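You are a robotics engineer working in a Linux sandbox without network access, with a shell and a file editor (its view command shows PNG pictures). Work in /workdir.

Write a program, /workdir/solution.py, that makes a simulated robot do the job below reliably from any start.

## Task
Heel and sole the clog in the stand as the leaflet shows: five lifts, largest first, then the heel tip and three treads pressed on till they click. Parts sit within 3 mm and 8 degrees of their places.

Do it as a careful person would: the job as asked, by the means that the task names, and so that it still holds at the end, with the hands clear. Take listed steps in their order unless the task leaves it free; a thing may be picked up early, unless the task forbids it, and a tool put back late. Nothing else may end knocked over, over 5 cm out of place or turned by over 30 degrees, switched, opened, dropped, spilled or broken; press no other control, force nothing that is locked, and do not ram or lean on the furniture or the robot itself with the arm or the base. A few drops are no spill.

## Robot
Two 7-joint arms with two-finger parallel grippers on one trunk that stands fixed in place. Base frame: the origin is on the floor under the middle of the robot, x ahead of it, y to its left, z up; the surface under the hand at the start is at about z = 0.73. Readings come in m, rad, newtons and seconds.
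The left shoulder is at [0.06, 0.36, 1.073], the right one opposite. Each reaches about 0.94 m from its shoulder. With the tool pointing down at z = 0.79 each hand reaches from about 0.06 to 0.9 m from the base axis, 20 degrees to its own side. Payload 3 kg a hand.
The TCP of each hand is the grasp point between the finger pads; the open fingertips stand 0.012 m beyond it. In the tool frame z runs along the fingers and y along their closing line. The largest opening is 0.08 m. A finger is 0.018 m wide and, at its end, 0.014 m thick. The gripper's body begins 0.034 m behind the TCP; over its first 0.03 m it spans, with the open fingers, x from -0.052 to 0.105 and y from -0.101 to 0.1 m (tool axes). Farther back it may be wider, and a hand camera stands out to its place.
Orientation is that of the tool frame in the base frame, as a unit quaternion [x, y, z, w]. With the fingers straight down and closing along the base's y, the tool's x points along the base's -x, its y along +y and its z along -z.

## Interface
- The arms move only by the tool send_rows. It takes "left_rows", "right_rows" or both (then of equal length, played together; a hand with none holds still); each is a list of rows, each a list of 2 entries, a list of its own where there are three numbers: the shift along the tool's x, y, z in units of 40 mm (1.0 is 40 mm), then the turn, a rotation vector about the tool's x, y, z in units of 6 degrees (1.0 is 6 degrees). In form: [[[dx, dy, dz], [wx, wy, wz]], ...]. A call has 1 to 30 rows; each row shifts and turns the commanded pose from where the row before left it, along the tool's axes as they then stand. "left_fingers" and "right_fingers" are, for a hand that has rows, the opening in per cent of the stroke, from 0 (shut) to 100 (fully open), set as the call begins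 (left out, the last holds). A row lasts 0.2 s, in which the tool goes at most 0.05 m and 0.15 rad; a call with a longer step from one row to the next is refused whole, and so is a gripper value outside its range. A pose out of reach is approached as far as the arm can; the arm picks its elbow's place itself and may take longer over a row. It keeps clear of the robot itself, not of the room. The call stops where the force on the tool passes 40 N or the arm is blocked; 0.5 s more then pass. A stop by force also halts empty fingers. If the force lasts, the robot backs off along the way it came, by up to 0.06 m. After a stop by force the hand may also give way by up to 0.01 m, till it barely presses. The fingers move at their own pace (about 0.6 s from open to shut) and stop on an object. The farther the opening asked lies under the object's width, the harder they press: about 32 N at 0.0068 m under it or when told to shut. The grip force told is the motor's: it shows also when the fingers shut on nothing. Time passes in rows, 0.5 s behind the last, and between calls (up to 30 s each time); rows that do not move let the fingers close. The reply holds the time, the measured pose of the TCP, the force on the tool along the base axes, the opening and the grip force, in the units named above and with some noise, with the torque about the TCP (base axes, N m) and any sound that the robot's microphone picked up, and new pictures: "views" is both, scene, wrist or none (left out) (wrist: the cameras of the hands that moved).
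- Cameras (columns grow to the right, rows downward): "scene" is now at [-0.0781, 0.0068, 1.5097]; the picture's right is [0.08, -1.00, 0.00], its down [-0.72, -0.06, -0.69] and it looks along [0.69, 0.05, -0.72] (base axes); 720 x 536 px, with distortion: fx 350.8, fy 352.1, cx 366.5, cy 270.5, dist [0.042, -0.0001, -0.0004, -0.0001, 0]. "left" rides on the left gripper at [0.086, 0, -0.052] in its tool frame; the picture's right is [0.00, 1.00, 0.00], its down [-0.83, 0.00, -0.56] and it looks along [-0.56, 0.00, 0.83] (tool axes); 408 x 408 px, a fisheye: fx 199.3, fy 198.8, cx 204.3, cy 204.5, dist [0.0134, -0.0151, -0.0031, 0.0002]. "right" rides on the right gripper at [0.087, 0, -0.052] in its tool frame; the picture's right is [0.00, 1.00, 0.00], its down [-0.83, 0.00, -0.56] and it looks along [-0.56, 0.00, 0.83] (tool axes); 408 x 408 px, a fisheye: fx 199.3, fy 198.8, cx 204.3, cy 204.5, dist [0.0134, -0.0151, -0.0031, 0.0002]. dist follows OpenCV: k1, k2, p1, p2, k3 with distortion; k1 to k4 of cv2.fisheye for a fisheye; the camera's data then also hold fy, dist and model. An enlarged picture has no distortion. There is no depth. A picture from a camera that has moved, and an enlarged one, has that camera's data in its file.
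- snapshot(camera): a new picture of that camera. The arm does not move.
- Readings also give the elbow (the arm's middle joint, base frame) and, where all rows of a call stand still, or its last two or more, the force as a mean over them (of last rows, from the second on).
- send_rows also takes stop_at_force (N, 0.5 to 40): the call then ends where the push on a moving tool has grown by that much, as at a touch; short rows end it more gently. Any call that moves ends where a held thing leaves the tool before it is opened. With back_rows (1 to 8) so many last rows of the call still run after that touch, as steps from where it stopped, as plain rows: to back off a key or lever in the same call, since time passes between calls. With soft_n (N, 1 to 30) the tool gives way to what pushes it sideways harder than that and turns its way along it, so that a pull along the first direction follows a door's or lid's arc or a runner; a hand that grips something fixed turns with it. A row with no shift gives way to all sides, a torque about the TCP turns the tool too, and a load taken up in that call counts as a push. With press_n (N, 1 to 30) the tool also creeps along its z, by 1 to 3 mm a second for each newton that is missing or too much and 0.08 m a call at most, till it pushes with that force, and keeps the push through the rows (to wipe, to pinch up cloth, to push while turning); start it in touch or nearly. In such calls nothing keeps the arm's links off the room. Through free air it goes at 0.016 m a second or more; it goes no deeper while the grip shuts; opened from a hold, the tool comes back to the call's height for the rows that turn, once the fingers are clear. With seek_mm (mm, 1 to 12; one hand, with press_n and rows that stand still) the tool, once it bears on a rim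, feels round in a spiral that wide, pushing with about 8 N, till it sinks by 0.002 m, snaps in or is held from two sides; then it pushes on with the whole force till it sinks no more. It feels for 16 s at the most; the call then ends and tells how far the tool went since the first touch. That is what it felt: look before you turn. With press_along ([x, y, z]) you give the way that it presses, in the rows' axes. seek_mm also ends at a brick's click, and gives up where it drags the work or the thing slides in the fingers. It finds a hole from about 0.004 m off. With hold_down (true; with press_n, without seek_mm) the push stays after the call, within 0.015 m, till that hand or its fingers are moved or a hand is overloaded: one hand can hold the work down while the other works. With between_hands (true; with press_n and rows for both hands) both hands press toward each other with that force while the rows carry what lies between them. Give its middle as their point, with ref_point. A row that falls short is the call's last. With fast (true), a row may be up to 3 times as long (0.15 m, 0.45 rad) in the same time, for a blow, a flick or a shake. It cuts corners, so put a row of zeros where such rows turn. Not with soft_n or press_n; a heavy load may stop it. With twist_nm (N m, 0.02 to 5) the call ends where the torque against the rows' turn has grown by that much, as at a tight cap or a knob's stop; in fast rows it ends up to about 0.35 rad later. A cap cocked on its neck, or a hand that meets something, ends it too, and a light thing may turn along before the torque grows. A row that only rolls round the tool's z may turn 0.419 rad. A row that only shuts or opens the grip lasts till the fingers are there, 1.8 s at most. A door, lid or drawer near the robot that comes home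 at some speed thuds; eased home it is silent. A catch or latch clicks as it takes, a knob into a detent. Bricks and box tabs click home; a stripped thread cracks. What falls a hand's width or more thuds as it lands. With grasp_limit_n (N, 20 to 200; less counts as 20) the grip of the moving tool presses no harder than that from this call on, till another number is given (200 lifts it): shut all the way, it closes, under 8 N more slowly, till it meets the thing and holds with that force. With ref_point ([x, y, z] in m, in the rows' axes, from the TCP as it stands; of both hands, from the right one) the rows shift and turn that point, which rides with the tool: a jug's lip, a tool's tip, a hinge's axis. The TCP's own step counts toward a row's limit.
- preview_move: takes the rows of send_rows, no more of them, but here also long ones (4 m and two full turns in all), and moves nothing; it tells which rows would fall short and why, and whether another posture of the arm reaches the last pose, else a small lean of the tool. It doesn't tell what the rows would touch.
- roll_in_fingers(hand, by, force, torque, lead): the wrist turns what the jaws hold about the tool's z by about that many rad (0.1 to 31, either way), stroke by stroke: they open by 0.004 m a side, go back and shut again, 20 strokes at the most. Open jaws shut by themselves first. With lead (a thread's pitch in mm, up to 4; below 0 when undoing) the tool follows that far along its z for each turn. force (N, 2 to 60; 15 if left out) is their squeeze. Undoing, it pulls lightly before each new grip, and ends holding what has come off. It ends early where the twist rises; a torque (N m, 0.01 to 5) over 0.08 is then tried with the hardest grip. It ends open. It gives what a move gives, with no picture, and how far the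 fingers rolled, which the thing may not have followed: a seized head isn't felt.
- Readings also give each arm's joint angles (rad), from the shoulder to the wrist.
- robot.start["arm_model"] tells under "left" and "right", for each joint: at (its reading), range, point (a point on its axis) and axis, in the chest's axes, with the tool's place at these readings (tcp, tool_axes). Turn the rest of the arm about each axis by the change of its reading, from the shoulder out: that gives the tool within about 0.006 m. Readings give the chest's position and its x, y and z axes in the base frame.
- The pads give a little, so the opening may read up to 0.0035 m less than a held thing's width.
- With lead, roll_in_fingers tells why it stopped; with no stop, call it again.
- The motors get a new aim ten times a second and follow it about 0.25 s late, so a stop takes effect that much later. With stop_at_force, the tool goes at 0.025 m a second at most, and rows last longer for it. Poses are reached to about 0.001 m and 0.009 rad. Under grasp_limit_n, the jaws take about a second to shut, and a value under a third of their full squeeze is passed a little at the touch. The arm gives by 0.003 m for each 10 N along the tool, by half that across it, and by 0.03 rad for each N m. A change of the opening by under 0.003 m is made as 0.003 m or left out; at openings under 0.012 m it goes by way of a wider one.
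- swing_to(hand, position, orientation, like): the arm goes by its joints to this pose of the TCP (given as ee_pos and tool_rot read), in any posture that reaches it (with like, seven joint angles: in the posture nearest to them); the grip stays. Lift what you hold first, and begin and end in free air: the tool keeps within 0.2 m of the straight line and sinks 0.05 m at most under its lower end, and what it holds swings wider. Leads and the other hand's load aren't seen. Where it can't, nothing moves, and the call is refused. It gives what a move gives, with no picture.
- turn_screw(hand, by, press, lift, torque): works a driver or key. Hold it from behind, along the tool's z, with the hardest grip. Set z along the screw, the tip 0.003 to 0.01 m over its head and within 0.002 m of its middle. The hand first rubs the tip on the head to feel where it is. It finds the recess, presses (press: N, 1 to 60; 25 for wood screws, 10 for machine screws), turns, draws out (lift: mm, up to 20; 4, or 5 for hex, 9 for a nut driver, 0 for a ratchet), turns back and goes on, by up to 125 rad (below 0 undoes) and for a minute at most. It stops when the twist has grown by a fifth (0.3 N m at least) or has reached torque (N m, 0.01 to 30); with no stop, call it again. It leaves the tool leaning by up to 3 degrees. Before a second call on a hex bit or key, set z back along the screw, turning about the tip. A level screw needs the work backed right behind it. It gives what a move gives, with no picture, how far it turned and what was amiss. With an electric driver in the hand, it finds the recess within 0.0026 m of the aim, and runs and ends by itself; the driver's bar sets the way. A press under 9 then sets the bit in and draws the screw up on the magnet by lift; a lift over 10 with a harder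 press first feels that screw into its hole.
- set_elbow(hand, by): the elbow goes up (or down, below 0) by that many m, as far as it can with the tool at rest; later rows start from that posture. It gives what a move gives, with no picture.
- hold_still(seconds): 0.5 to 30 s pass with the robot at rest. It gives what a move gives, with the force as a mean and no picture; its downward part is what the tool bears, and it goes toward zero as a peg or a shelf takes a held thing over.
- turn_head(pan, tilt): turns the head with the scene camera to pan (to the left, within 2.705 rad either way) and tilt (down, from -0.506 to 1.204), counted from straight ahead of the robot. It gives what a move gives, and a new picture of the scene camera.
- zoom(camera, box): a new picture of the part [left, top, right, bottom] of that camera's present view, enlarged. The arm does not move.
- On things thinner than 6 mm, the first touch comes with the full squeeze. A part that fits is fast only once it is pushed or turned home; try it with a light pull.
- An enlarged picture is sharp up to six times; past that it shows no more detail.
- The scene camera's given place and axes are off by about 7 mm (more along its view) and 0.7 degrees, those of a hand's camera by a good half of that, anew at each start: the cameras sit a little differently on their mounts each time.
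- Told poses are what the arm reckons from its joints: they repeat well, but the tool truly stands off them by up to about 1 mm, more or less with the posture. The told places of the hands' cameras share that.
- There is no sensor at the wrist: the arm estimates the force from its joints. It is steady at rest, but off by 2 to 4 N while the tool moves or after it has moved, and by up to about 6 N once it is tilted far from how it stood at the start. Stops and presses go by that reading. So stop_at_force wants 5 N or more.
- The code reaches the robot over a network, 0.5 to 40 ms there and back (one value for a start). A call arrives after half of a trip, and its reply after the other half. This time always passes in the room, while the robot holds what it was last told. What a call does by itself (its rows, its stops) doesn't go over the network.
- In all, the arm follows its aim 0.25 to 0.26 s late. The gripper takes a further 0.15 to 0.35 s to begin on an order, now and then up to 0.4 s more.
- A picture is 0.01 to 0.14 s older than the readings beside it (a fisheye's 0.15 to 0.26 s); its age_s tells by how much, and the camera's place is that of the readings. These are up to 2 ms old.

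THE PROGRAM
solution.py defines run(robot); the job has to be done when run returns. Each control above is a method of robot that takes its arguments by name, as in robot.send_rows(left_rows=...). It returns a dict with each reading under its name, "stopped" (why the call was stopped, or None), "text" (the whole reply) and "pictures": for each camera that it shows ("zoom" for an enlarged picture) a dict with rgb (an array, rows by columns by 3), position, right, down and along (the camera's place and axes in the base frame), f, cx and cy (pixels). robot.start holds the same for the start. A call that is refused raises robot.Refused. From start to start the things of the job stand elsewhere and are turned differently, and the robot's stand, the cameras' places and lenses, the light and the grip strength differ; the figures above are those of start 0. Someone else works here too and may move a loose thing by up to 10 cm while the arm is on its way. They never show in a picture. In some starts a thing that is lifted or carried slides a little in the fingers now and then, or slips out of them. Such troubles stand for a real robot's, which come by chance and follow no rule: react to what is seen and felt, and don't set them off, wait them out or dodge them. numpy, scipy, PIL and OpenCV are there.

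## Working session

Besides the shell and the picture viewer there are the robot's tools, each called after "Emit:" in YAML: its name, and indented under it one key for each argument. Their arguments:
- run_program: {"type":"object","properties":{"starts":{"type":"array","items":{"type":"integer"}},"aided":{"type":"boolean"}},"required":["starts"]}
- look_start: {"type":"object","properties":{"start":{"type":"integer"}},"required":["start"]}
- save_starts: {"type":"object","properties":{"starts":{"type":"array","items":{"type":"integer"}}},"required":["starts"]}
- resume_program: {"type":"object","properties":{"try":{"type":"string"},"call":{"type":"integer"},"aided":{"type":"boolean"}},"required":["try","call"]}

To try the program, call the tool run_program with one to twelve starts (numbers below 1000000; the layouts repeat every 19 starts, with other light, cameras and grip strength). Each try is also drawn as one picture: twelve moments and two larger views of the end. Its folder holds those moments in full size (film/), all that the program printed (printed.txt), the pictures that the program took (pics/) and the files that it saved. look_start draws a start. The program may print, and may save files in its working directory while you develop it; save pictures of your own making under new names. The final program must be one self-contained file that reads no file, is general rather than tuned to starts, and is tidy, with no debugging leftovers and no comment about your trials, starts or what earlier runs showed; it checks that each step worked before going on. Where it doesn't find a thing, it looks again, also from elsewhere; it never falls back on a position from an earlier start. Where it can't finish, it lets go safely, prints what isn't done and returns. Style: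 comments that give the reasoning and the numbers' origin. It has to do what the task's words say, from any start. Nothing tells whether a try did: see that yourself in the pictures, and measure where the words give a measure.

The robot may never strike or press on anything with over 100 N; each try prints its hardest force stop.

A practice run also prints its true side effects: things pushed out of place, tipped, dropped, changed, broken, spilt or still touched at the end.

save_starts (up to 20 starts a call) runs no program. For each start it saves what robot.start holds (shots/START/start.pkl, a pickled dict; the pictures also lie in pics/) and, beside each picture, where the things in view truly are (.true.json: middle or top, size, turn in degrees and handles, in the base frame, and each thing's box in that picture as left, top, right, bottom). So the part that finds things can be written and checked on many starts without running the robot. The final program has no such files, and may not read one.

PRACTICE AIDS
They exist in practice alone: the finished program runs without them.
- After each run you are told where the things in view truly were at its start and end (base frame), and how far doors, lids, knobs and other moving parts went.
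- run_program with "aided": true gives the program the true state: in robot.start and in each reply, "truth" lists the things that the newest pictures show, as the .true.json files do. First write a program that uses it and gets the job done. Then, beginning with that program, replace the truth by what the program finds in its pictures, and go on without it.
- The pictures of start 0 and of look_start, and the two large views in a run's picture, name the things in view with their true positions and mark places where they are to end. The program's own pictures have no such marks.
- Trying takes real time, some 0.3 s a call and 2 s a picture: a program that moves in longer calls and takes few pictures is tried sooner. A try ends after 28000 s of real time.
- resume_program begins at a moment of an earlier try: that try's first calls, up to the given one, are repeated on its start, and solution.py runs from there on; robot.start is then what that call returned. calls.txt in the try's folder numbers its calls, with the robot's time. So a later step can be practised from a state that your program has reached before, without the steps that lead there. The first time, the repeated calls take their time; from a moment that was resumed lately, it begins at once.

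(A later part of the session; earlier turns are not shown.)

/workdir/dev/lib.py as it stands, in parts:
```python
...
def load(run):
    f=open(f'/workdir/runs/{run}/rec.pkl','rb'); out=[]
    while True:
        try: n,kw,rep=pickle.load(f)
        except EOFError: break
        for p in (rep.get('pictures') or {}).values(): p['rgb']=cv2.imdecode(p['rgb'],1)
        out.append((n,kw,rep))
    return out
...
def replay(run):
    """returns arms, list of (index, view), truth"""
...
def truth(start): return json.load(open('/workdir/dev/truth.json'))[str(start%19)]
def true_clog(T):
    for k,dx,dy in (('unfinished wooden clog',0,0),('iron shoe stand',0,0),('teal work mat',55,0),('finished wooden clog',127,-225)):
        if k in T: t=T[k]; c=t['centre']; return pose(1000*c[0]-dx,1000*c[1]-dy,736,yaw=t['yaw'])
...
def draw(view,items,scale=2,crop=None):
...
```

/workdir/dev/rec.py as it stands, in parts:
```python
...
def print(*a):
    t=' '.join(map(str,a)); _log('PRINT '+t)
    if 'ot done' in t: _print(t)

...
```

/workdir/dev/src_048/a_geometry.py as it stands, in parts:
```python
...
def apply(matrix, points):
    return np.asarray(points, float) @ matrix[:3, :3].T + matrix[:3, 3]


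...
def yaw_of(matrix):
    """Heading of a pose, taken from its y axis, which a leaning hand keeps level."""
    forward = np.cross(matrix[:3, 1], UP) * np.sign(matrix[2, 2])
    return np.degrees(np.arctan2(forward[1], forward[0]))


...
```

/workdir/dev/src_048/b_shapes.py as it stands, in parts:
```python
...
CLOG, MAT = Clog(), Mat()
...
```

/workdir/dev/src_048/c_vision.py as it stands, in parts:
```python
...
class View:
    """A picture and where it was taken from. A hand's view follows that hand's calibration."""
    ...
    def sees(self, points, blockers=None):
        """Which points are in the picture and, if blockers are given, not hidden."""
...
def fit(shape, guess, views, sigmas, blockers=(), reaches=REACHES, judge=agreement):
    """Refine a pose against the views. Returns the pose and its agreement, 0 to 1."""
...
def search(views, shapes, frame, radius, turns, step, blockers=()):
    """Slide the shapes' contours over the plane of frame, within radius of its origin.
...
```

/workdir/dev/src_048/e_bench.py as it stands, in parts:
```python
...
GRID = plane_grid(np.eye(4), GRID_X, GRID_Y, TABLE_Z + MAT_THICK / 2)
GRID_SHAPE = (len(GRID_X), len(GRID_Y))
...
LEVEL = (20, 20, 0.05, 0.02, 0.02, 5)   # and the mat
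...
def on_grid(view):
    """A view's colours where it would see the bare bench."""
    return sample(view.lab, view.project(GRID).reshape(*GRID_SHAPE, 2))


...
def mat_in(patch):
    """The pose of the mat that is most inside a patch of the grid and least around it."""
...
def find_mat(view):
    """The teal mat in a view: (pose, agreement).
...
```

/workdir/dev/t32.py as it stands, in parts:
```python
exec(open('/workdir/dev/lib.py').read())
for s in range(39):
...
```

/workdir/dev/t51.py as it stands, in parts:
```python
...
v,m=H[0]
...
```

View /workdir/runs/050_start403/film.png

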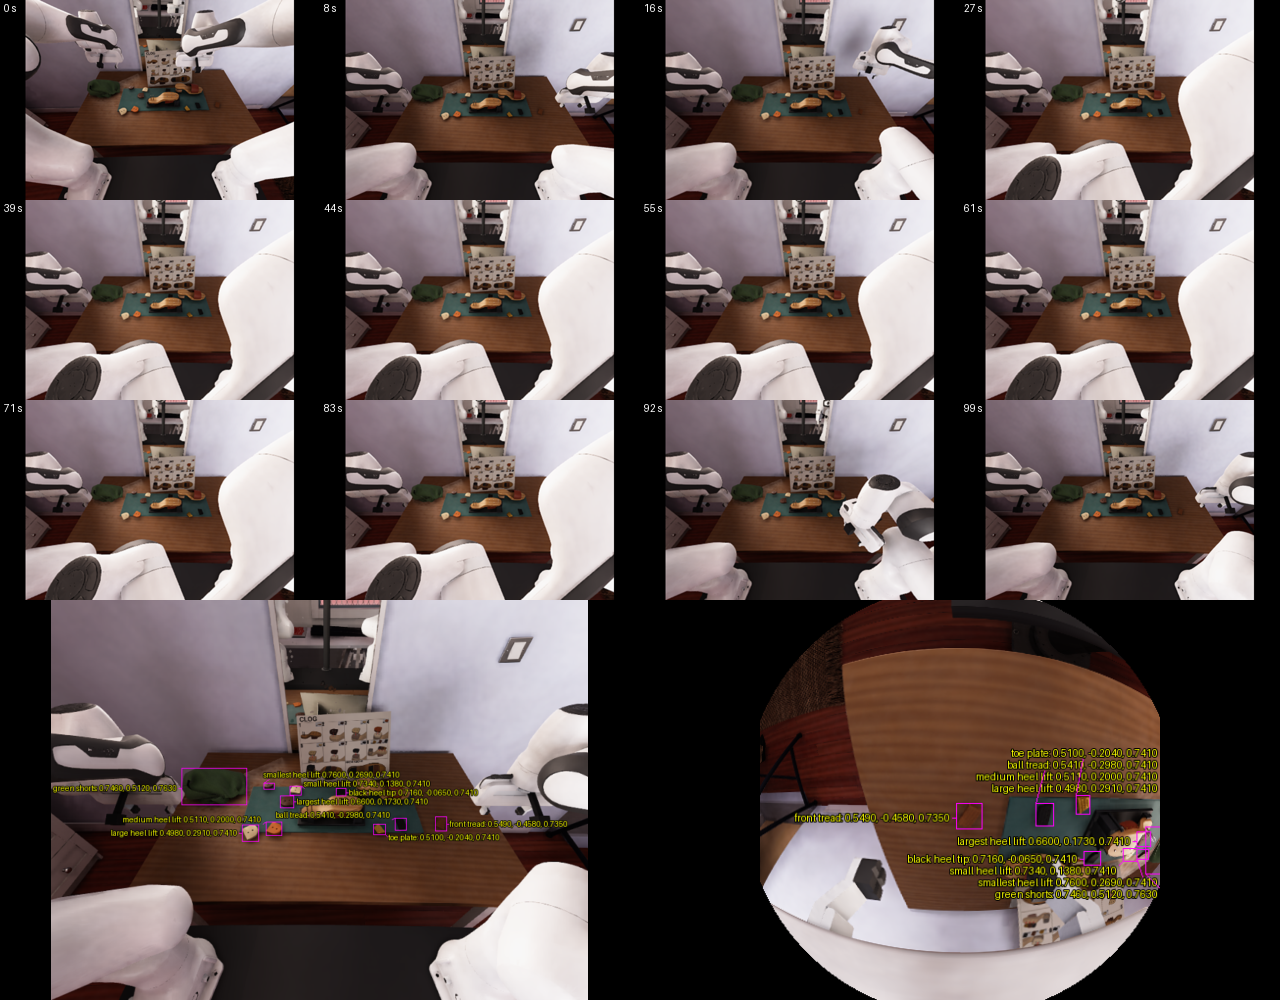

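```bash
cd /workdir; cat dev/lib.py; sed -n '/^def fit(/,/^def /p' src/c_vision.py; sed -n '/^def agreement(/,/^def fit(/p' src/c_vision.py; sed -n '/^class Mat/,$p' src/b_shapes.py
```

```text
import glob, pickle, json, time, sys
import numpy as np, cv2
np.set_printoptions(precision=2, suppress=True, linewidth=170)
exec(compile(''.join(open(f).read() for f in sorted(glob.glob(__import__('os').environ.get('SRC','/workdir/src')+'/*.py'))), 'src', 'exec'))
def DBG(*a): pass
def load(run):
    f=open(f'/workdir/runs/{run}/rec.pkl','rb'); out=[]
    while True:
        try: n,kw,rep=pickle.load(f)
        except EOFError: break
        for p in (rep.get('pictures') or {}).values(): p['rgb']=cv2.imdecode(p['rgb'],1)
        out.append((n,kw,rep))
    return out
class FakeRobot:
    def __init__(s,start): s.start=start
def replay(run):
    """returns arms, list of (index, view), truth"""
    calls=load(run); r=FakeRobot(calls[0][2]); arms={s:Arm(r,s) for s in('left','right')}; views=[]
    for i,(n,kw,rep) in enumerate(calls):
        if 'left_ee_pos' in rep:
            for a in arms.values(): a.reading=rep
        for k,p in (rep.get('pictures') or {}).items():
            cam=kw.get('camera',k)
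            v=View(p,arms.get(cam)); v.i=i; v.kind=k; v.cam=cam; views.append(v)
    return arms,views,calls
NAMES={'largest heel lift':'largest lift','large heel lift':'large lift','medium heel lift':'medium lift','small heel lift':'small lift','smallest heel lift':'smallest lift','black heel tip':'heel tip'}
def truth(start): return json.load(open('/workdir/dev/truth.json'))[str(start%19)]
def true_clog(T):
    for k,dx,dy in (('unfinished wooden clog',0,0),('iron shoe stand',0,0),('teal work mat',55,0),('finished wooden clog',127,-225)):
        if k in T: t=T[k]; c=t['centre']; return pose(1000*c[0]-dx,1000*c[1]-dy,736,yaw=t['yaw'])
def true_part(T,p):
    t=T[p.name]; c=1000*np.array(t['centre']); return pose(c[0],c[1],c[2]-5,yaw=t['yaw'])@pose(*-p.middle)
def draw(view,items,scale=2,crop=None):
    im=np.ascontiguousarray(view.lens['rgb'][:,:,::-1]); im=cv2.resize(im,None,fx=scale,fy=scale,interpolation=cv2.INTER_CUBIC)
    for it in items:
        if len(it)==3:
            shape,where,col=it
            pts,_=shape.contour(apply(inverse(where),view.eye),view.scale(where[:3,3])>3); pts=apply(where,pts)
        else: pts,col=it
        ok=view.sees(pts,())
        for u,v in (view.project(pts[ok])+0.5)*scale-0.5: cv2.circle(im,(int(round(u*16)),int(round(v*16))),12,col,-1,cv2.LINE_AA,4)
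    return im
def sheet(ims,cols,size,out='/workdir/pics/m.png'):
    rows=(len(ims)+cols-1)//cols; W=np.zeros((rows*size,cols*size,3),np.uint8)
    for i,im in enumerate(ims):
        s=size/max(im.shape[:2]); im=cv2.resize(im,None,fx=s,fy=s,interpolation=cv2.INTER_AREA)[:size,:size]
        W[i//cols*size:i//cols*size+im.shape[0],i%cols*size:i%cols*size+im.shape[1]]=im
    cv2.imwrite(out,W)
def calibrated(s):
    arms,views,calls=replay(f'010_start{s}'); T=truth(s); c=true_clog(T); clogs={}
    for side,a in arms.items():
        vs=[v for v in views[3:] if v.cam==side]; wide=[v for v in vs if v.kind!='zoom']
        find_pads(a,wide)
        clogs[side],ag=calibrate(a,wide,c,())
    return arms,views[3:],clogs,T
def surveyed(s,parts=True):
    arms,views,calls=replay(f'010_start{s}'); T=truth(s)
    b=Bench(); b.mat=find_mat(views[0])[0]
    wide={k:[v for v in views[3:] if v.kind!='zoom' and v.cam==k] for k in arms}
    for k,a in arms.items(): find_pads(a,wide[k])
    b.find_clog(arms['left'],wide['left']); calibrate(arms['right'],wide['right'],b.clog,())
    allv=wide['left']+wide['right']
    b.mat,ag=fit(MAT,at_height(find_mat(allv[0])[0],b.clog[2,3]),allv,(20,20,.05,.02,.02,5),b.blockers(),(25,12,6,3,2))
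    b.find_sample([wide['left'][0],wide['right'][0]],allv)
    for v in allv: b.note_bare(v)
    if parts: b.find_parts(allv,b.mat[:3,3],1000)
    else: b.spots=[{p:(b.rest(p,true_part(T,p)),.8)} for p in PARTS]
    return arms,allv,b,T
def relief_image(r):
    return cv2.applyColorMap(np.clip((r.grown[2.5]-725)*2,0,255).astype(np.uint8),cv2.COLORMAP_JET)[::-1,::-1]
def recal(run,start,upto=29):
    arms,views,calls=replay(run); T=truth(start); c=true_clog(T)
    for side in ('left','right','left'):
        a=arms[side]; vs=[v for v in views[3:] if v.cam==side and v.i<upto and v.kind!='zoom']
        if np.allclose(a.mount,a.told_mount): find_pads(a,vs)
        c,ag=calibrate(a,vs,c,())
    return arms,{v.i:v for v in views},calls,c
def wire(solid,where,n=25):
    h=ConvexHull(solid.corners); out=[]
    for i,(s,nb) in enumerate(zip(h.simplices,h.neighbors)):
        for k in range(3):
            if nb[k]>i and h.equations[i,:3]@h.equations[nb[k],:3]<0.98:
                a,b=[h.points[s[j]] for j in range(3) if j!=k]; out.append(np.linspace(a,b,int(np.linalg.norm(a-b)/1.5)+2))
    return apply(where,np.concatenate(out))
class _A: pass
BYNAME={p.name:p for p in PARTS}
def dbg(run,want=lambda d:True):
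    """debug entries with their views"""
    f=open(f'/workdir/runs/{run}/dbg.pkl','rb'); ds=[]
    while True:
        try: ds.append(pickle.load(f))
        except EOFError: break
    ds=[d for d in ds if want(d)]; need={d['n'] for d in ds}
    f=open(f'/workdir/runs/{run}/rec.pkl','rb'); i=0; pics={}
    while True:
        try: n,kw,rep=pickle.load(f)
        except EOFError: break
        if i in need:
            p=list(rep['pictures'].values())[0]; p['rgb']=cv2.imdecode(p['rgb'],1); pics[i]=(p,rep.get('truth'))
        i+=1
    for d in ds:
        p,t=pics[d['n']]; a=_A(); a.mount=d['mount']; a.told_mount=np.eye(4); a.tool=d['tool']; a.opening=d['opening']; a.side=d['side']
        v=View(p,a); v.tool=d['tool']; v.blockers=hand_blockers(v.tool,v.opening); d['view']=v; d['run']=run; d['part']=BYNAME.get(d['name'])
        d['truth']={NAMES.get(x['name'],x['name']):x for x in t or []}
    return ds
def bench_of(run):
    """the bench as the survey of this run left it"""
    import os
    f=open(f'/workdir/runs/{run}/rec.pkl','rb'); calls=[]
    while sum(n=='snapshot' for n,_,_ in calls)<10:
        n,kw,rep=pickle.load(f)
        for p in (rep.get('pictures') or {}).values(): p['rgb']=cv2.imdecode(p['rgb'],1)
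        calls.append((n,kw,rep))
    r=FakeRobot(calls[0][2]); arms={s:Arm(r,s) for s in('left','right')}; wide={'left':[],'right':[]}; b=Bench()
    for n,kw,rep in calls:
        if 'left_ee_pos' in rep:
            for a in arms.values(): a.reading=rep
        if n=='turn_head': b.mat=find_mat(View(rep['pictures']['scene']))[0]
        if n=='snapshot': wide[kw['camera']].append(View(rep['pictures'][kw['camera']],arms[kw['camera']]))
    cache=f'/tmp/bench_{run}.pkl'
    if os.path.exists(cache):
        d,m=pickle.load(open(cache,'rb')); b.__dict__.update(d); b.spots=[{BYNAME[k]:v for k,v in s.items()} for s in b.spots]
        for k in arms: arms[k].mount=m[k]
    else:
        for k,a in arms.items(): find_pads(a,wide[k])
        b.find_clog(arms['left'],wide['left'])
        for k in('right','left'): b.clog,_=calibrate(arms[k],wide[k],b.clog,())
        b.chart(wide['left'][:1]+wide['right'][:1],wide['left']+wide['right'])
        pickle.dump((dict(b.__dict__,spots=[{k.name:v for k,v in s.items()} for s in b.spots]),{k:a.mount for k,a in arms.items()}),open(cache,'wb'))
    return b,arms,wide['left']+wide['right'],calls[0][2]
def drops(s):
    ds=dbg(f'019_start{s}',lambda d:d['tag'] in('wide','mid','close'))
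    for name,g in itertools.groupby(ds,key=lambda d:d['name']):
        g=list(g); T=[d['truth'][name] for d in g if name in d['truth']][-1]
        yield BYNAME[name],T,{t:[d['view'] for d in g if d['tag']==t] for t in('wide','mid','close')}
SAMPLES={int(k):pose(*(1000*np.array(T['finished wooden clog']['centre'][:2])),736,yaw=T['finished wooden clog']['yaw']) for k,T in json.load(open('/workdir/dev/truth.json')).items() if 'finished wooden clog' in T}
def inspections(runs):
    for f in sorted(sum((glob.glob(f'/workdir/runs/{r}/dbg.pkl') for r in runs),[])):
        run=f.split('/')[-2]; s=int(run.split('start')[1]); T=truth(s); c=true_clog(T)
        for d in dbg(run,lambda d:d['tag']=='inspect'):
            b=Bench(); b.clog=c; b.mat=pose(*(c[:3,3]+[55,0,0])); v=d['view']
            b.mounted=[] if run.startswith('019') else PARTS[:PARTS.index(d['part'])]
            near=pose(*d['where'][:3,3]); true=None; b.sample=SAMPLES[s%19] if s%19 in SAMPLES else None
            for p in b.unmounted:
                if p.name in d['truth'] and np.linalg.norm(1000*np.array(d['truth'][p.name]['centre'])-near[:3,3])<14: true=p
            yield run,d,b,near,true
def views_of(run,a,b,arms,name='snapshot'):
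    """the views of calls a..b, with the last truth seen"""
    f=open(f'/workdir/runs/{run}/rec.pkl','rb'); out=[]; T={}
    for i in range(b+1):
        try: n,kw,rep=pickle.load(f)
        except EOFError: break
        if 'left_ee_pos' in rep:
            for x in arms.values(): x.reading=rep
        if i>=a:
            for t in rep.get('truth') or []: T[NAMES.get(t['name'],t['name'])]=t
            if n==name:
                p=list(rep['pictures'].values())[0]; p['rgb']=cv2.imdecode(p['rgb'],1); v=View(p,arms[kw['camera']]); v.i=i; out.append(v)
    return out,T
def fit(shape, guess, views, sigmas, blockers=(), reaches=REACHES, judge=agreement):
    """Refine a pose against the views. Returns the pose and its agreement, 0 to 1."""
    where = guess
    for reach in reaches:
        matches = [edges for view in views if (edges := contour_edges(view, shape, where, reach, blockers))]
        if not matches:
            return guess, 0.0

        def misses(step):
            moved = where @ pose(*step)
            return np.concatenate([edges.misses(moved, edges.view.camera) for edges in matches])

        where = where @ pose(*adjust(misses, matches, sigmas, difference(guess, where)))
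    return where, judge(matches, where)


def contrast(part, where, views, blockers):
def agreement(matches, where):
    """The share of the visible contour that lies on an edge of the picture."""
    return float(np.mean(np.concatenate([edges.hits(where) for edges in matches])))


def agreement_all_round(matches, where):
    """Half of this goes by the direction that agrees least, for two parallel lines are no part."""
    least = [eigvalsh(edges.normals.T @ (edges.normals * edges.hits(where)[:, None]),
                      edges.normals.T @ edges.normals + 0.01 * np.eye(2))[0] for edges in matches]
    return (agreement(matches, where) + float(np.mean(least))) / 2


def fit(shape, guess, views, sigmas, blockers=(), reaches=REACHES, judge=agreement):
class Mat:
    """The work mat. Its frame is in the middle of its top, with x across it."""

    half = np.array([130.0, 360.0])

    def __init__(self):
        corners = np.array([(1, -1, 0), (1, 1, 0), (-1, 1, 0), (-1, -1, 0)]) * np.r_[self.half, 0]
        self.rim, self.tangents = join([segment(start, end, int(np.linalg.norm(end - start) / 8))
                                        for start, end in zip(corners, np.roll(corners, -1, axis=0))])

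    def contour(self, eye, enlarged=False):
        facing = np.sum((eye - self.rim) * np.cross(self.tangents, UP), axis=1) > 0
        return self.rim - MAT_THICK * np.outer(facing, UP), self.tangents

    def beyond(self, where, points):
        """How far points lie outside the mat; below 0 on it."""
        return (abs(apply(inverse(where), points)[:, :2]) - self.half).max(axis=1)


CLOG, MAT = Clog(), Mat()
SAMPLE = FinishedClog(CLOG)


def pad_edges(opening):
    """Straight edges of the black pads and their white backing, in the tool frame."""
    edges = [((7, 1.5, 11.42), (7, 7.5, 11.42)), ((-9, 1.5, -5.12), (-9, 6.5, -5.12)),
             ((9, 9.4, 8), (9, 9.4, -4)), ((9, 14.35, 8), (9, 14.35, -4)),
             ((7, 8.5, -5.12), (-7, 8.5, -5.12))]
    shift = np.array([0, opening / 2, 0])
    return join([segment((start + shift) * [1, side, 1], (end + shift) * [1, side, 1], 6)
                 for start, end in edges for side in (-1, 1)])


PAD = Solid(box((-9, 9), (0, 14.5), (-5.5, FINGER_TIP)))
FINGER = Solid(np.r_[box((-9, 9), (8, 16), (-5,)), box((-11, 11), (14, 27), (-22, -PALM))])
HAND_BODY = Solid(box((-20, 20), (-101, 101), (-PALM, -100)))


def filled(xs, ys, zs, spacing):
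    """Points all through a box."""
    return box(*(np.linspace(*ends, int(np.ptp(ends) / step) + 2) for ends, step in zip((xs, ys, zs), spacing)))


FINGER_POINTS = np.r_[filled((-9, 9), (0, 14.5), (FINGER_TIP, -5), (3, 3, 10)),
                      filled((-11, 11), (5, 27), (-14, -PALM), (4, 4, 12))]
HAND_POINTS = np.r_[filled((-19, 19), (-101, 101), (-PALM, -50), (7, 7, 25)),       # the gripper's body
                    filled((-26, 26), (-103, 103), (-75, -130), (14, 9, 30)),       # widening to the wrist
                    filled((-53, -28), (-17, 17), (-44, -84), (7, 7, 25)),          # a box on its back
                    filled((72, 108), (-14, 14), (-48, -80), (7, 7, 25)),           # the camera
                    filled((28, 72), (-8, 8), (-68, -90), (7, 9, 25)),              # and its bracket
                    filled((-48, 48), (-48, 48), (-105, -260), (16, 16, 50))]       # the wrist


def hand_blockers(tool, opening):
    """What hides things from the hand's own camera."""
    jaws = [tool @ pose(yaw=yaw) @ pose(y=opening / 2) for yaw in (0, 180)]
    return [(solid, jaw, 0.8) for jaw in jaws for solid in (PAD, FINGER)] + [(HAND_BODY, tool, 1.0)]
```

```bash
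cd /workdir; ls runs/050_start403/pics | head; ls shots | wc -l; grep -l find_mat dev/t*.py
```

```text
000_left.json
000_left.png
000_right.json
000_right.png
000_scene.json
000_scene.png
004_scene.json
004_scene.png
99
dev/t3.py
dev/t30.py
dev/t31.py
dev/t32.py
dev/t4.py
dev/t51.py
```

```bash
cd /workdir; export OMP_NUM_THREADS=1; cat > dev/t61.py <<'EOF'
exec(open('/workdir/dev/lib.py').read())
arms,views,calls=replay('050_start403')
v=[x for x in views if x.i==3][0]
lab, seen = on_grid(v), v.sees(GRID).reshape(GRID_SHAPE)
items=[]; cols=[(255,0,255),(0,255,255),(0,0,255),(255,255,0),(0,255,0)]
for (red,yellow),c in zip(((-2, -3), (-2, 2), (-2, 8), (2, 2), (-6, 8)),cols):
    patch=seen & (lab[..., 1] < red) & (lab[..., 2] < yellow)
    r=mat_in(patch); w,s=fit(MAT, r, [v], LEVEL, (), (40, 25, 12, 8), agreement_all_round)
    pts=apply(w,MAT.rim)
    print(red,yellow,patch.sum(),r[:3,3],yaw_of(r),'->',w[:3,3],yaw_of(w),s,'seen',v.sees(pts).mean())
    items.append((MAT,w,c))
cv2.imwrite('/workdir/pics/m.png',draw(v,items,1.6))
EOF
python3 dev/t61.py; cat dev/t51.py
```

```text
-2 -3 0 [-200.  500.  736.] -90.0 -> [-239.5   345.69  736.  ] -66.74579341877696 0.4079625224846067 seen 0.21721311475409835
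-2 2 16548 [645. -25. 736.] 0.0 -> [645.25 -25.77 736.03] -0.6117085462241213 0.37329143841031115 seen 1.0
-2 8 20843 [645.  -22.5 736. ] 0.0 -> [645.23 -25.82 736.03] -0.6070384452056554 0.3703864120648803 seen 1.0
2 2 30454 [645. -25. 736.] 0.0 -> [645.25 -25.77 736.03] -0.6117085462241213 0.37329143841031115 seen 1.0
-6 8 7694 [644.48 138.84 736.  ] -6.000000000000001 -> [647.18 131.25 736.  ] -1.0072899837277505 0.25506472411540787 seen 1.0
import sys; sys.path.insert(0,'/workdir/dev')
from lib import *
run='027_start57'
f=open(f'/workdir/runs/{run}/rec.pkl','rb'); st=pickle.load(f)[2]
for p in st['pictures'].values(): p['rgb']=cv2.imdecode(p['rgb'],1)
arms={s:Arm(FakeRobot(st),s) for s in('left','right')}
H=[]
for i in range(1,70):
    n,kw,rep=pickle.load(f)
    if n=='turn_head':
        p=rep['pictures']['scene']; p['rgb']=cv2.imdecode(p['rgb'],1); v=View(p); m=find_mat(v); H.append((v,m)); print(i,kw,None if m is None else (m[:3,3],yaw_of(m)))
vs,T=views_of(run,1,27,arms); print(T['teal work mat'])
v,m=H[0]
cv2.imwrite('pics/h.png',draw(v,[(MAT,m,(255,0,255))],1))
sheet([cv2.imread('pics/h.png')]+[w.lens['rgb'][:,:,::-1] for w in vs[:5]],3,400)
```

View /workdir/pics/m.png

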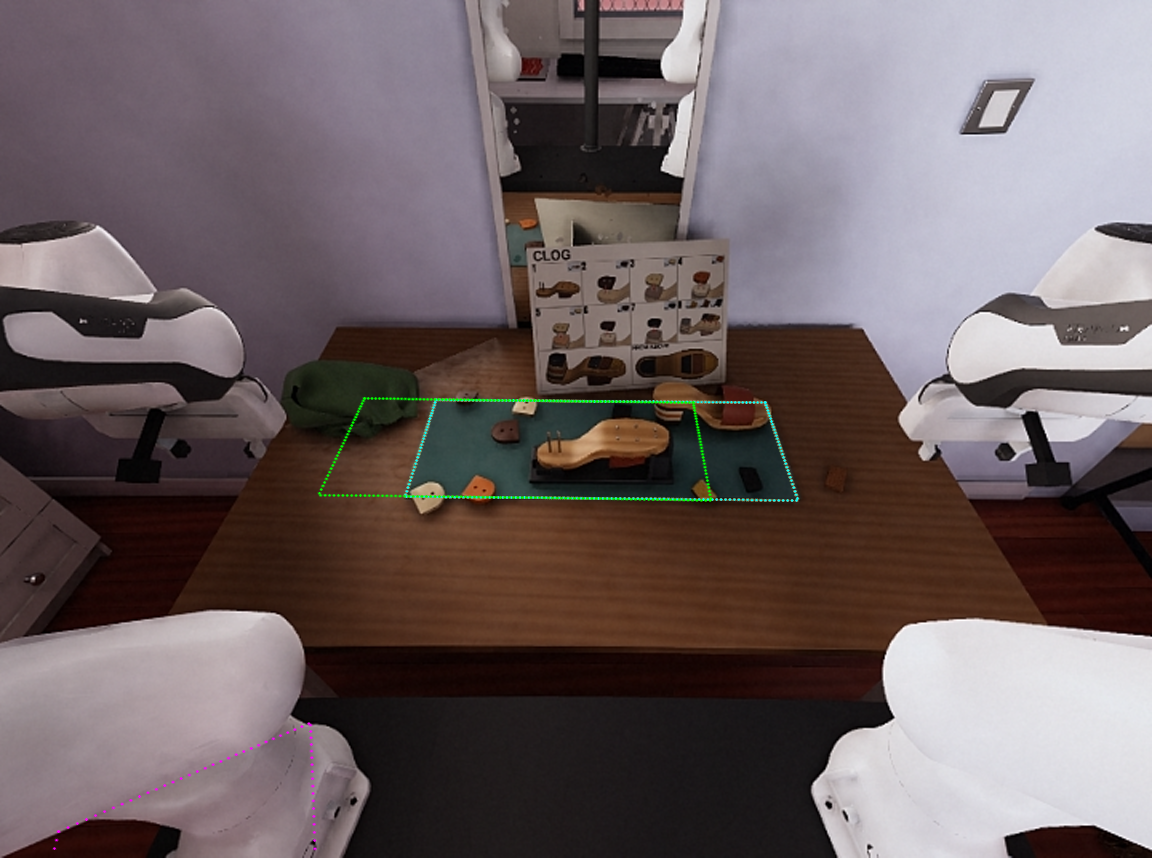

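```bash
cd /workdir; ls runs/*/pics/00[3-6]_scene.png | wc -l; cat runs/050_start403/pics/004_scene.json; sed -n '/^class View/,/^class Edges\|^def contour_edges/p' src/c_vision.py | head -90; grep -n "find_mat\|mat_in\|on_grid" src/*.py
```

```text
151
{"position": [-0.0776, 0.0001, 1.5101], "right": [0.001, -1.0, 0.0], "down": [-0.7163, -0.0007, -0.6978], "along": [0.6978, 0.0007, -0.7163], "f": 327.1, "cx": 366.5, "cy": 270.5, "fy": 328.3, "dist": [0.042, -0.0001, -0.0004, -0.0001, 0], "model": "radial", "age_s": 0.108}class View:
    """A picture and where it was taken from. A hand's view follows that hand's calibration."""

    def __init__(self, picture, arm=None):
        self.lens, self.arm, self.told = picture, arm, camera_pose(picture)
        self.enlarged = picture.get("model") not in ("fisheye", "radial")
        self.blockers = []
        if arm:
            # The camera's axes are told ten times finer than the tool's quaternion.
            self.tool = self.told @ inverse(arm.told_mount)
            self.tool[:3, 3] = arm.tool[:3, 3]
            self.opening = arm.opening
            self.blockers = hand_blockers(self.tool, arm.opening)
        self.rgb = np.asarray(picture["rgb"], np.float32) / 255
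        self.size = np.array(self.rgb.shape[1::-1])
        self.develop(self.rgb)

    def develop(self, rgb):
        self.lab = cv2.GaussianBlur(cv2.cvtColor(rgb, cv2.COLOR_RGB2Lab), (0, 0), 0.8)
        # Most of any picture is plain, so its median gradient is its grain.
        self.grain = max(0.15, np.median(np.linalg.norm(self.lab[2:] - self.lab[:-2], axis=2)) / 2)

    def brightened(self):
        """The view with its shadows lifted. Black parts then show in them, but edges are less true."""
        view = copy.copy(self)
        view.develop(np.minimum(1, self.rgb + 0.2 * (1 - np.exp(-self.rgb / 0.08))))
        return view

    @property
    def camera(self):
        return self.tool @ self.arm.mount if self.arm else self.told

    @property
    def eye(self):
        return self.camera[:3, 3]

    def project(self, points):
        return project(self.lens, self.camera, points)

    def scale(self, point):
        """Pixels per mm at a point."""
        sight = point - self.eye
        ends = self.project(np.array([point, point + unit(np.cross(self.camera[:3, 1], sight))]))
        return max(0.05, np.linalg.norm(ends[1] - ends[0]))

    def sees(self, points, blockers=None):
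        """Which points are in the picture and, if blockers are given, not hidden."""
        pixels = self.project(points)
        seen = np.all((pixels > 3) & (pixels < self.size - 4), axis=1)
        if self.lens.get("model") == "fisheye":             # its corners are black
            seen &= np.linalg.norm(pixels - self.size / 2, axis=1) < 0.51 * self.size[0]
        if blockers is not None:
            seen[seen] = ~hidden(self.eye, points[seen], self.blockers + list(blockers))
        return seen


class Edges:
src/e_bench.py:45:def on_grid(view):
src/e_bench.py:58:def mat_in(patch):
src/e_bench.py:75:def find_mat(view):
src/e_bench.py:80:    lab, seen = on_grid(view), view.sees(GRID).reshape(GRID_SHAPE)
src/e_bench.py:81:    roughs = [mat_in(seen & (lab[..., 1] < red) & (lab[..., 2] < yellow))
src/e_bench.py:171:        roughs = [self.mat] + [find_mat(view)[0] for view in overviews]
src/e_bench.py:364:        lab = on_grid(view).reshape(-1, 3)
src/f_job.py:159:    def find_mat(self):
src/f_job.py:163:            mat, score = find_mat(View(self.robot.turn_head(pan=pan, tilt=tilt)["pictures"]["scene"]))
src/f_job.py:187:            bench.mat = self.find_mat()
```

```bash
cd /workdir; sed -n 140,403p src/e_bench.py
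```

```text
        weight is taken to act that much nearer to the low side."""
        flat = pose(*where[:2, 3], yaw=yaw_of(where))
        below = apply(flat, np.concatenate([share * part.rim for share in (1.0, 0.8, 0.55, 0.3)]))
        below[:, 2] = self.ground(below) if surface is None else surface[tuple(cells_of(below).T)]
        weight = apply(flat, part.centroid)
        weight[:2] += nudge * unit(np.sum((below - weight)[:, :2] * (below[:, 2:].mean() - below[:, 2:]), axis=0))
        planes = ConvexHull(np.r_[below, [weight]]).equations
        planes = planes[planes[:, 2] > 0.01]
        plane = planes[np.argmin(-(planes @ [*weight[:2], 0, 1]) / planes[:, 2])]
        height = -(plane @ [*where[:2, 3], 0, 1]) / plane[2]
        tilt = np.degrees(np.arccos(min(1.0, plane[2]))) * unit(np.cross(UP, plane[:3]))
        return pose(*where[:2, 3], height, *tilt) @ pose(yaw=yaw_of(where))

    def stacked(self):
        """The mounted parts, as blockers."""
        return [(part.solid, self.clog @ part.seat, 1.0) for part in self.mounted]

    def blockers(self):
        """Both clogs with all that is on them."""
        return [(solid, self.clog, 1.5) for solid in CLOG.body + CLOG.stand] + self.stacked() \
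            + [(solid, self.sample, 1.5) for solid in SAMPLE.body if self.sample is not None]

    def surface(self, without=None):
        """The heights of all known things but one part; 0 between them."""
        fixed = [blocker[:2] for blocker in self.blockers()] + [(solid, self.clog) for solid in CLOG.pins]
        return heights_of(fixed + [(part.solid, where) for part, where in self.loose.items() if part is not without])

    # -- finding things ------------------------------------------------------------------------

    def chart(self, overviews, views):
        """Find the mat's edges, the finished clog, the bare ground and the parts."""
        roughs = [self.mat] + [find_mat(view)[0] for view in overviews]
        self.mat, _ = max((fit(MAT, at_height(rough, self.clog[2, 3]), views, LEVEL, self.blockers(), (25, 12, 6, 3, 2))
                           for rough in roughs), key=score_of)
        self.find_sample(overviews, views)
        self.spots = []
        for view in views:
            self.note_bare(view)
        self.find_parts(views, self.mat[:3, 3], np.inf)

    def guesses(self, shape, views):
        """Likely poses of a clog on the mat, best first: lying along it, then turned any way."""
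        along = [pose(yaw=yaw_of(self.mat) + side + off) for side in (90, -90) for off in range(-9, 10, 3)]
        for turns in (along, spins(0, 360, 3)):
            hits = [search([view], [shape], pose(*tile), 30, turns, 3.0)[0]
                    for tile in plane_grid(self.mat, np.arange(-120, 121, 60), np.arange(-300, 301, 60))
                    for view in views if view.sees(tile[None])[0]]
            yield [where for _, _, where in sorted(hits, key=lambda hit: -hit[0])]

    def find_clog(self, arm, views):
        """Find the clog in the first of an arm's views, and calibrate its camera on all of them."""
        uncalibrated, known = arm.mount, [] if self.clog is None else [self.clog]
        for guesses in itertools.chain([known], self.guesses(CLOG, views[:1])):
            for self.clog in guesses[:5]:
                self.clog, score = calibrate(arm, views, self.clog, self.stacked())
                if score > SEEN:
                    return True
                arm.mount = uncalibrated
        return False

    def find_sample(self, overviews, views):
        """Find the finished clog. If that fails, it remains as ground that was never seen bare."""
        self.sample = None
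        for guesses in self.guesses(SAMPLE, overviews):
            guesses = [guess for guess in guesses if apart(guess, self.clog)[0] > 90][:20]
            fits = [fit(SAMPLE, guess, self.best_views(views, guess[:3, 3] + 50 * UP, 5),
                        (10, 10, 0.3, 0.2, 0.2, 5), self.blockers(), (6, 4, 2.5)) for guess in guesses]
            where, score = max(fits, key=score_of)
            if score > 0.55:
                self.sample = where
                return

    def best_views(self, views, place, count):
        """The views that show a place largest, most from above and least hidden."""
        ring = circle(place + 5 * UP, 35, np.arange(0, 360, 30))[0]
        blockers = self.blockers()
        worth = [view.sees(ring, blockers).mean() ** 2 * view.scale(place) * unit(view.eye - place)[2] ** 2
                 for view in views]
        return [views[index] for index in np.argsort(worth)[::-1][:count] if worth[index] > 0.08]

    def likely_poses(self, part, view, near, radius):
        """Where a part may lie in the plane of near. A tread looks much the same either way round."""
        hits = search([view], [part], near, radius, spins(0, 360, 10), 1.5, self.blockers())
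        turned = next(hit for hit in hits if apart(hit[2], hits[0][2])[1] > 150)
        return [where for score, _, where in (hits[0], turned) if score > hits[0][0] - 0.15]

    def match(self, part, views, near, radius):
        """The best fit of a part lying on the ground within radius of a pose: (pose, score)."""
        guesses = []
        # A part that is about to tip over the mat's edge may lie flat or not.
        for where, nudge in itertools.product(self.likely_poses(part, views[0], near, radius), (-4, 4)):
            sight = views[0].eye - where[:3, 3]
            rise = self.rest(part, where, nudge=nudge)[2, 3] - where[2, 3]
            guess = self.rest(part, pose(*sight * rise / sight[2]) @ where, nudge=nudge)
            if all(apart(guess, other)[1] > 2 for other in guesses):
                guesses.append(guess)
        return max((fit_part(part, guess, views, LYING, self.blockers()) for guess in guesses), key=score_of)

    def match_propped(self, part, view, near):
        """The best fit, in a close view, of a part that lies at any slope and either way up."""
        slopes = [tilt * spin[:3, 0] for tilt, step in ((0, 360), (15, 60), (30, 45)) for spin in spins(0, 360, step)]
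        guesses = [where for slope in slopes for where in self.likely_poses(part, view, pose(*near[:3, 3], *slope), 15)]
        guesses.append(near @ TURN_OVER if near[2, 2] < 0 else near)
        fits, blockers = [], self.blockers()
        for side in (np.eye(4),) if part.is_lift else (np.eye(4), TURN_OVER):
            rough = sorted((fit(part, guess @ side, [view], PROPPED, blockers) for guess in guesses), key=score_of)
            for (where, _), reaches in itertools.product(rough[-3:], ((1.2, 0.8, 0.8), (2.5, 1.5, 1.2, 0.8))):
                where, score = fit_part(part, where, [view], PROPPED, blockers, reaches=reaches)
                # Set nearer or farther, the next size of lift looks much the same.
                off = abs(apply(where, THICK / 2 * UP)[2] - apply(near, THICK / 2 * UP)[2])
                fits.append((where, score - 0.05 - 0.015 * max(0.0, off - 4)))
        return max(fits, key=score_of)

    def match_on_edge(self, part, views, frames, reach, count):
        """Fits of a part that stands 15 mm below one of the frames. It takes two views to tell."""
        blockers, hits = self.blockers(), []
        for frame in frames:
            if len(best := self.best_views(views, frame[:3, 3], 4)) > 1:
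                hits += [(score * contrast(part, where, best, blockers), where, best) for score, _, where
                         in search(best, [part], frame, reach, edge_stands(part), 2.0, blockers)[:6]]
        fits = []
        for _, where, best in sorted(hits, key=lambda hit: -hit[0])[:count]:
            where, _ = fit(part, where, best, PROPPED, blockers, (5.0, 3.0, 2.0, 1.2))
            # Views from different postures of the arm agree only to about 1 mm.
            scores = [fit_part(part, where, [view], [0.5] * 6, blockers, (1.2, 0.8))[1] for view in best]
            fits.append((where, np.mean(sorted(scores)[-3:])))
        return fits

    def identify(self, views, near, radius):
        """How well each part fits what lies at a place: {part: (pose, score)}."""
        if is_steep(near):
            frames = [pose(*near[:3, 3] - down * UP) for down in (-3, 2, 7, 12, 17)]
            return {part: max(self.match_on_edge(part, views, frames, radius, 20), key=score_of, default=(near, 0.0))
                    for part in self.unmounted}
        fits = {part: self.match(part, views, near, radius) for part in self.unmounted}
        if views[0].enlarged and max(map(score_of, fits.values())) < SURE:
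            fits = {part: max(fits[part], self.match_propped(part, views[0], near), key=score_of) for part in fits}
        return fits

    def likely_places(self, parts, views, frames, reach, turns):
        """Where one of the parts may lie within reach of one of the frames, best first."""
        blockers, leaflet, hits = self.blockers(), self.leaflet(), []
        for frame in frames:
            for view in self.best_views(views, frame[:3, 3], 2):
                found = search([view], parts, frame, reach, turns, 2.0, blockers)
                hits += [(score * contrast(part, where, [view], blockers), where)
                         for score, part, where in found[:len(parts) + 3]
                         if score > 0.35 and not leaflet[tuple(cells_of(where[None, :3, 3])[0])]]
        return [where for _, where in sorted(hits, key=lambda hit: -hit[0])]

    def find_parts(self, views, centre, radius):
        """Search the ground within radius of centre, and note the spots where a part may lie."""
        views = [view.brightened() for view in views]
        frames = [pose(*place[:2], self.ground(place[None])[0]) for place in
                  plane_grid(self.mat, np.arange(-330, 271, 60), np.arange(-540, 541, 60))]
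        # Parts that hang over the mat's edge slope by 7 to 23 degrees.
        frames += [self.mat @ pose(*place, *14 * along) for place, along in zip(MAT.rim[::7], MAT.tangents[::7])]
        frames = [frame for frame in frames if np.linalg.norm(frame[:2, 3] - centre[:2]) < radius]
        places = []
        for where in self.likely_places(self.unmounted, views, frames, 30, spins(0, 360, 15)):
            if len(places) < len(self.unmounted) + 5 and all(apart(where, other)[0] > 25 for other in places):
                places.append(where)
        for where in places:
            if best := self.best_views(views, where[:3, 3], 3):
                self.forget(where)
                self.spots.append(self.identify(best, where, 12))

    def find_fallen(self, part, views, centre, radius):
        """Note the spots where a part may lie on top of something: a clog, the stand, another part."""
        ground, surface = self.ground(GRID).reshape(GRID_SHAPE), self.surface(without=part)
        near_things = (cv2.dilate(surface, disc(22)) > 0)[::6, ::6]
        places = GRID.reshape(*GRID_SHAPE, 3)[::6, ::6][near_things]
        frames = [self.rest(part, pose(*place), np.maximum(ground, surface)) for place in places
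                  if np.linalg.norm(place[:2] - centre[:2]) < radius]
        frames = [frame for frame in frames if tilt_of(frame) < 45]
        views, fits = [view.brightened() for view in views], []
        for guess in self.likely_places([part], views, frames, 12, spins(0, 360, 15))[:60]:
            if best := self.best_views(views, guess[:3, 3], 3):
                where, score = fit_part(part, guess, best, PROPPED, self.blockers())
                if apart(guess, where)[0] < 25:
                    fits.append((where, score))
        self.note_fallen(part, fits)

    def find_on_edge(self, part, views, centre, radius):
        """Note the spots where a part may stand on its edge: on something low, or where it has rolled."""
        heights = np.maximum(self.ground(GRID).reshape(GRID_SHAPE), self.surface(without=part))
        frames = []
        for place in plane_grid(self.mat, np.arange(-360, 281, 40), np.arange(-560, 561, 40)):
            if np.linalg.norm(place[:2] - centre[:2]) < radius:
                around = heights[tuple(cells_of(place + plane_grid(np.eye(4), *[range(-20, 21, 5)] * 2)).T)]
                levels = np.unique(np.round((around - place[2]) / 5) * 5)
                frames += [pose(*place + (level + 15) * UP) for level in levels[levels < 60]]
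        fits = self.match_on_edge(part, [view.brightened() for view in views], frames, 20, 60)
        # So little shows of such a part that even poor fits deserve a close look.
        self.note_fallen(part, [(where, LIKELY + score) for where, score in fits if is_steep(where)])

    def note_fallen(self, part, fits):
        """Note the best few fits, but none that is merely the outline of another part."""
        taken = [(where, 14) for other, where in self.loose.items() if other is not part]
        taken += [(self.clog @ other.seat, 7) for other in self.mounted]
        noted = []
        for where, score in sorted(fits, key=score_of, reverse=True):
            if len(noted) < 4 and all(apart(where, other)[0] > gap for other, gap in taken + noted):
                noted.append((where, 14))
                self.spots.append({part: (where, score)})

    def forget(self, where):
        """Strike out what was thought to lie at this place."""
        self.spots = [spot for spot in self.spots if apart(max(spot.values(), key=score_of)[0], where)[0] > 20]

    def confirm(self, fits):
        """Note what has been seen at a spot from close by. This outweighs every guess from afar."""
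        part = max(fits, key=lambda candidate: score_of(fits[candidate]))
        where, best = fits[part]
        self.forget(where)
        # Where two parts fit about as well, the other spots decide.
        self.spots.append({rival: (lying, 2 + score) for rival, (lying, score) in fits.items()
                           if score > max(SEEN, best - 0.06)})
        self.bare |= cv2.dilate(heights_of([(part.solid, where)]), disc(8)) > 0

    # -- what stands in the hand's way ---------------------------------------------------------

    def note_bare(self, view):
        """Note where a view shows the colour of the mat or the table that belongs there."""
        lab = on_grid(view).reshape(-1, 3)
        hue = lab[:, 1:] / (lab[:, :1] + 16)                # the same in light and shade
        beyond, seen = MAT.beyond(self.mat, GRID), view.sees(GRID)
        seen[seen] = ~hidden(view.eye, GRID[seen], view.blockers + self.blockers())
        in_front = GRID[:, 0] < self.mat[0, 3]
        samples = [hue[seen & (beyond < -5)], hue[seen & in_front & (beyond > 5) & (beyond < 150)]]
        if min(map(len, samples)) < 500:
            return
        mat, table = (np.median(colours, axis=0) for colours in samples)
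        odd = np.linalg.norm(hue - np.where(beyond[:, None] < 0, mat, table), axis=1) / np.linalg.norm(mat - table)
        bare = seen & (odd < 0.45)
        # The brown pictures on the leaflet are islands.
        patches = cv2.connectedComponents(bare.reshape(GRID_SHAPE).astype(np.uint8))[1]
        bare = np.isin(patches, np.unique(patches.ravel()[bare & (in_front | (beyond < 12))]))
        self.bare |= bare
        self.pale += (seen & ~in_front & (beyond > 5) & (np.linalg.norm(hue, axis=1) < 0.2)).reshape(GRID_SHAPE)
        self.pale -= bare

    def leaflet(self):
        """The cells from the foot of the leaflet on: the only pale, wide thing behind the mat."""
        pale = cv2.morphologyEx((self.pale > 0).astype(np.uint8), cv2.MORPH_OPEN, np.ones((2, 40)))
        return np.maximum.accumulate(pale, axis=0) > 0

    def relief(self, without=None):
        unknown = ~self.bare & (cv2.dilate(self.surface(), disc(8)) == 0)
        unknown = cv2.morphologyEx(unknown.astype(np.uint8), cv2.MORPH_OPEN, disc(5)) > 0
        # The leaflet leans back at 63 degrees and is 265 mm high; nothing else reaches 90 mm.
        leaflet = self.leaflet()
        heights = self.ground(GRID).reshape(GRID_SHAPE) + np.where(
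            leaflet, np.minimum(2.0 * CELL * leaflet.cumsum(axis=0) + 10, 275), 90 * unknown)
        return Relief(np.maximum(heights, self.surface(without)).astype(np.float32))

    def free_places(self, start):
        """Level places with room for the hand all round, by the length of the way from start to the clog."""
        raised = self.relief().heights - self.ground(GRID).reshape(GRID_SHAPE)
        mat_edge = abs(MAT.beyond(self.mat, GRID)).reshape(GRID_SHAPE) < CELL
        free = (distances((raised > 1) | mat_edge) > 62) & (distances(raised > 30) > 125)
        places = GRID.reshape(*GRID_SHAPE, 3)[::8, ::8][free[::8, ::8]]
        places[:, 2] = self.ground(places)
        return places[np.argsort(sum(np.linalg.norm(places - end, axis=1) for end in (start, self.clog[:3, 3])))]
```

```bash
cd /workdir; export OMP_NUM_THREADS=1; sed -n '/^def sample/,/^$/p' src/*.py; cat > dev/t62.py <<'EOF'
exec(open('/workdir/dev/lib.py').read())
import re,os
def heads():
    seen=set()
    for f in sorted(glob.glob('/workdir/runs/*/pics/00[3-6]_scene.png'),reverse=True):
        s=int(re.search(r'start(\d+)',f)[1])
        if s in seen: continue
        seen.add(s); p=json.load(open(f[:-3]+'json')); p['rgb']=cv2.imread(f)[:,:,::-1]
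        yield s,p
def degrade(p,rng):
    lin=(p['rgb']/255.)**2.2
    g=np.exp(rng.normal(0,0.22,3))*np.exp(rng.uniform(-1.0,0.5))
    im=np.clip(lin*g,0,1)**(1/2.2)
    grey=im.mean(2,keepdims=True); im=grey+(im-grey)*rng.uniform(0.75,1.2)
    im=cv2.GaussianBlur(im,(0,0),rng.uniform(0.3,1.0))+rng.normal(0,rng.uniform(0,0.015),im.shape)
    return dict(p,rgb=np.clip(im*255,0,255).astype(np.uint8))
def err(w,s):
    c=true_clog(truth(s)); return np.hypot(w[0,3]-c[0,3]-55,w[1,3]-c[1,3]),abs((yaw_of(w)+90)%180-90)
if __name__=='__main__':
    out=[]; rng=np.random.default_rng(0)
    for s,p in heads():
        for k in (0,1):
            v=View(degrade(p,rng) if k else p); w,sc=find_mat(v); out.append((s,k,*err(w,s),sc))
    out=np.array(out); np.save('/tmp/old_mat.npy',out)
    for k in (0,1):
        o=out[out[:,1]==k]; bad=(o[:,2]>40)|(o[:,3]>6)
        print(k,len(o),'bad',bad.sum(),'good score pct',np.percentile(o[~bad,4],[0,2,10,50]),'err pct',np.percentile(o[~bad,2],[50,90,100])); print(o[bad])
EOF
time python3 dev/t62.py
```

```text
def sample(image, pixels):
    return cv2.remap(image, pixels.astype(np.float32), None, cv2.INTER_LINEAR,
                     borderMode=cv2.BORDER_REPLICATE)

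0 129 bad 1 good score pct [0.38 0.44 0.49 0.66] err pct [10.28 19.91 31.23]
[[403.     0.   943.27  66.75   0.41]]
1 129 bad 10 good score pct [0.26 0.43 0.46 0.62] err pct [10.82 20.32 32.  ]
[[ 408.      1.     80.73    0.28    0.31]
 [ 404.      1.    199.71    0.2     0.36]
 [4007.      1.    373.37    8.95    0.21]
 [ 303.      1.    215.67    0.54    0.32]
 [2009.      1.    492.53    4.3     0.19]
 [2003.      1.    918.22   54.93    0.18]
 [1004.      1.    381.44   26.44    0.22]
 [  74.      1.    393.89   15.91    0.17]
 [  57.      1.    408.53   34.1     0.16]
 [  26.      1.    246.26    0.03    0.28]]
real	2m6.624s
user	2m39.073s
sys	0m12.573s
```

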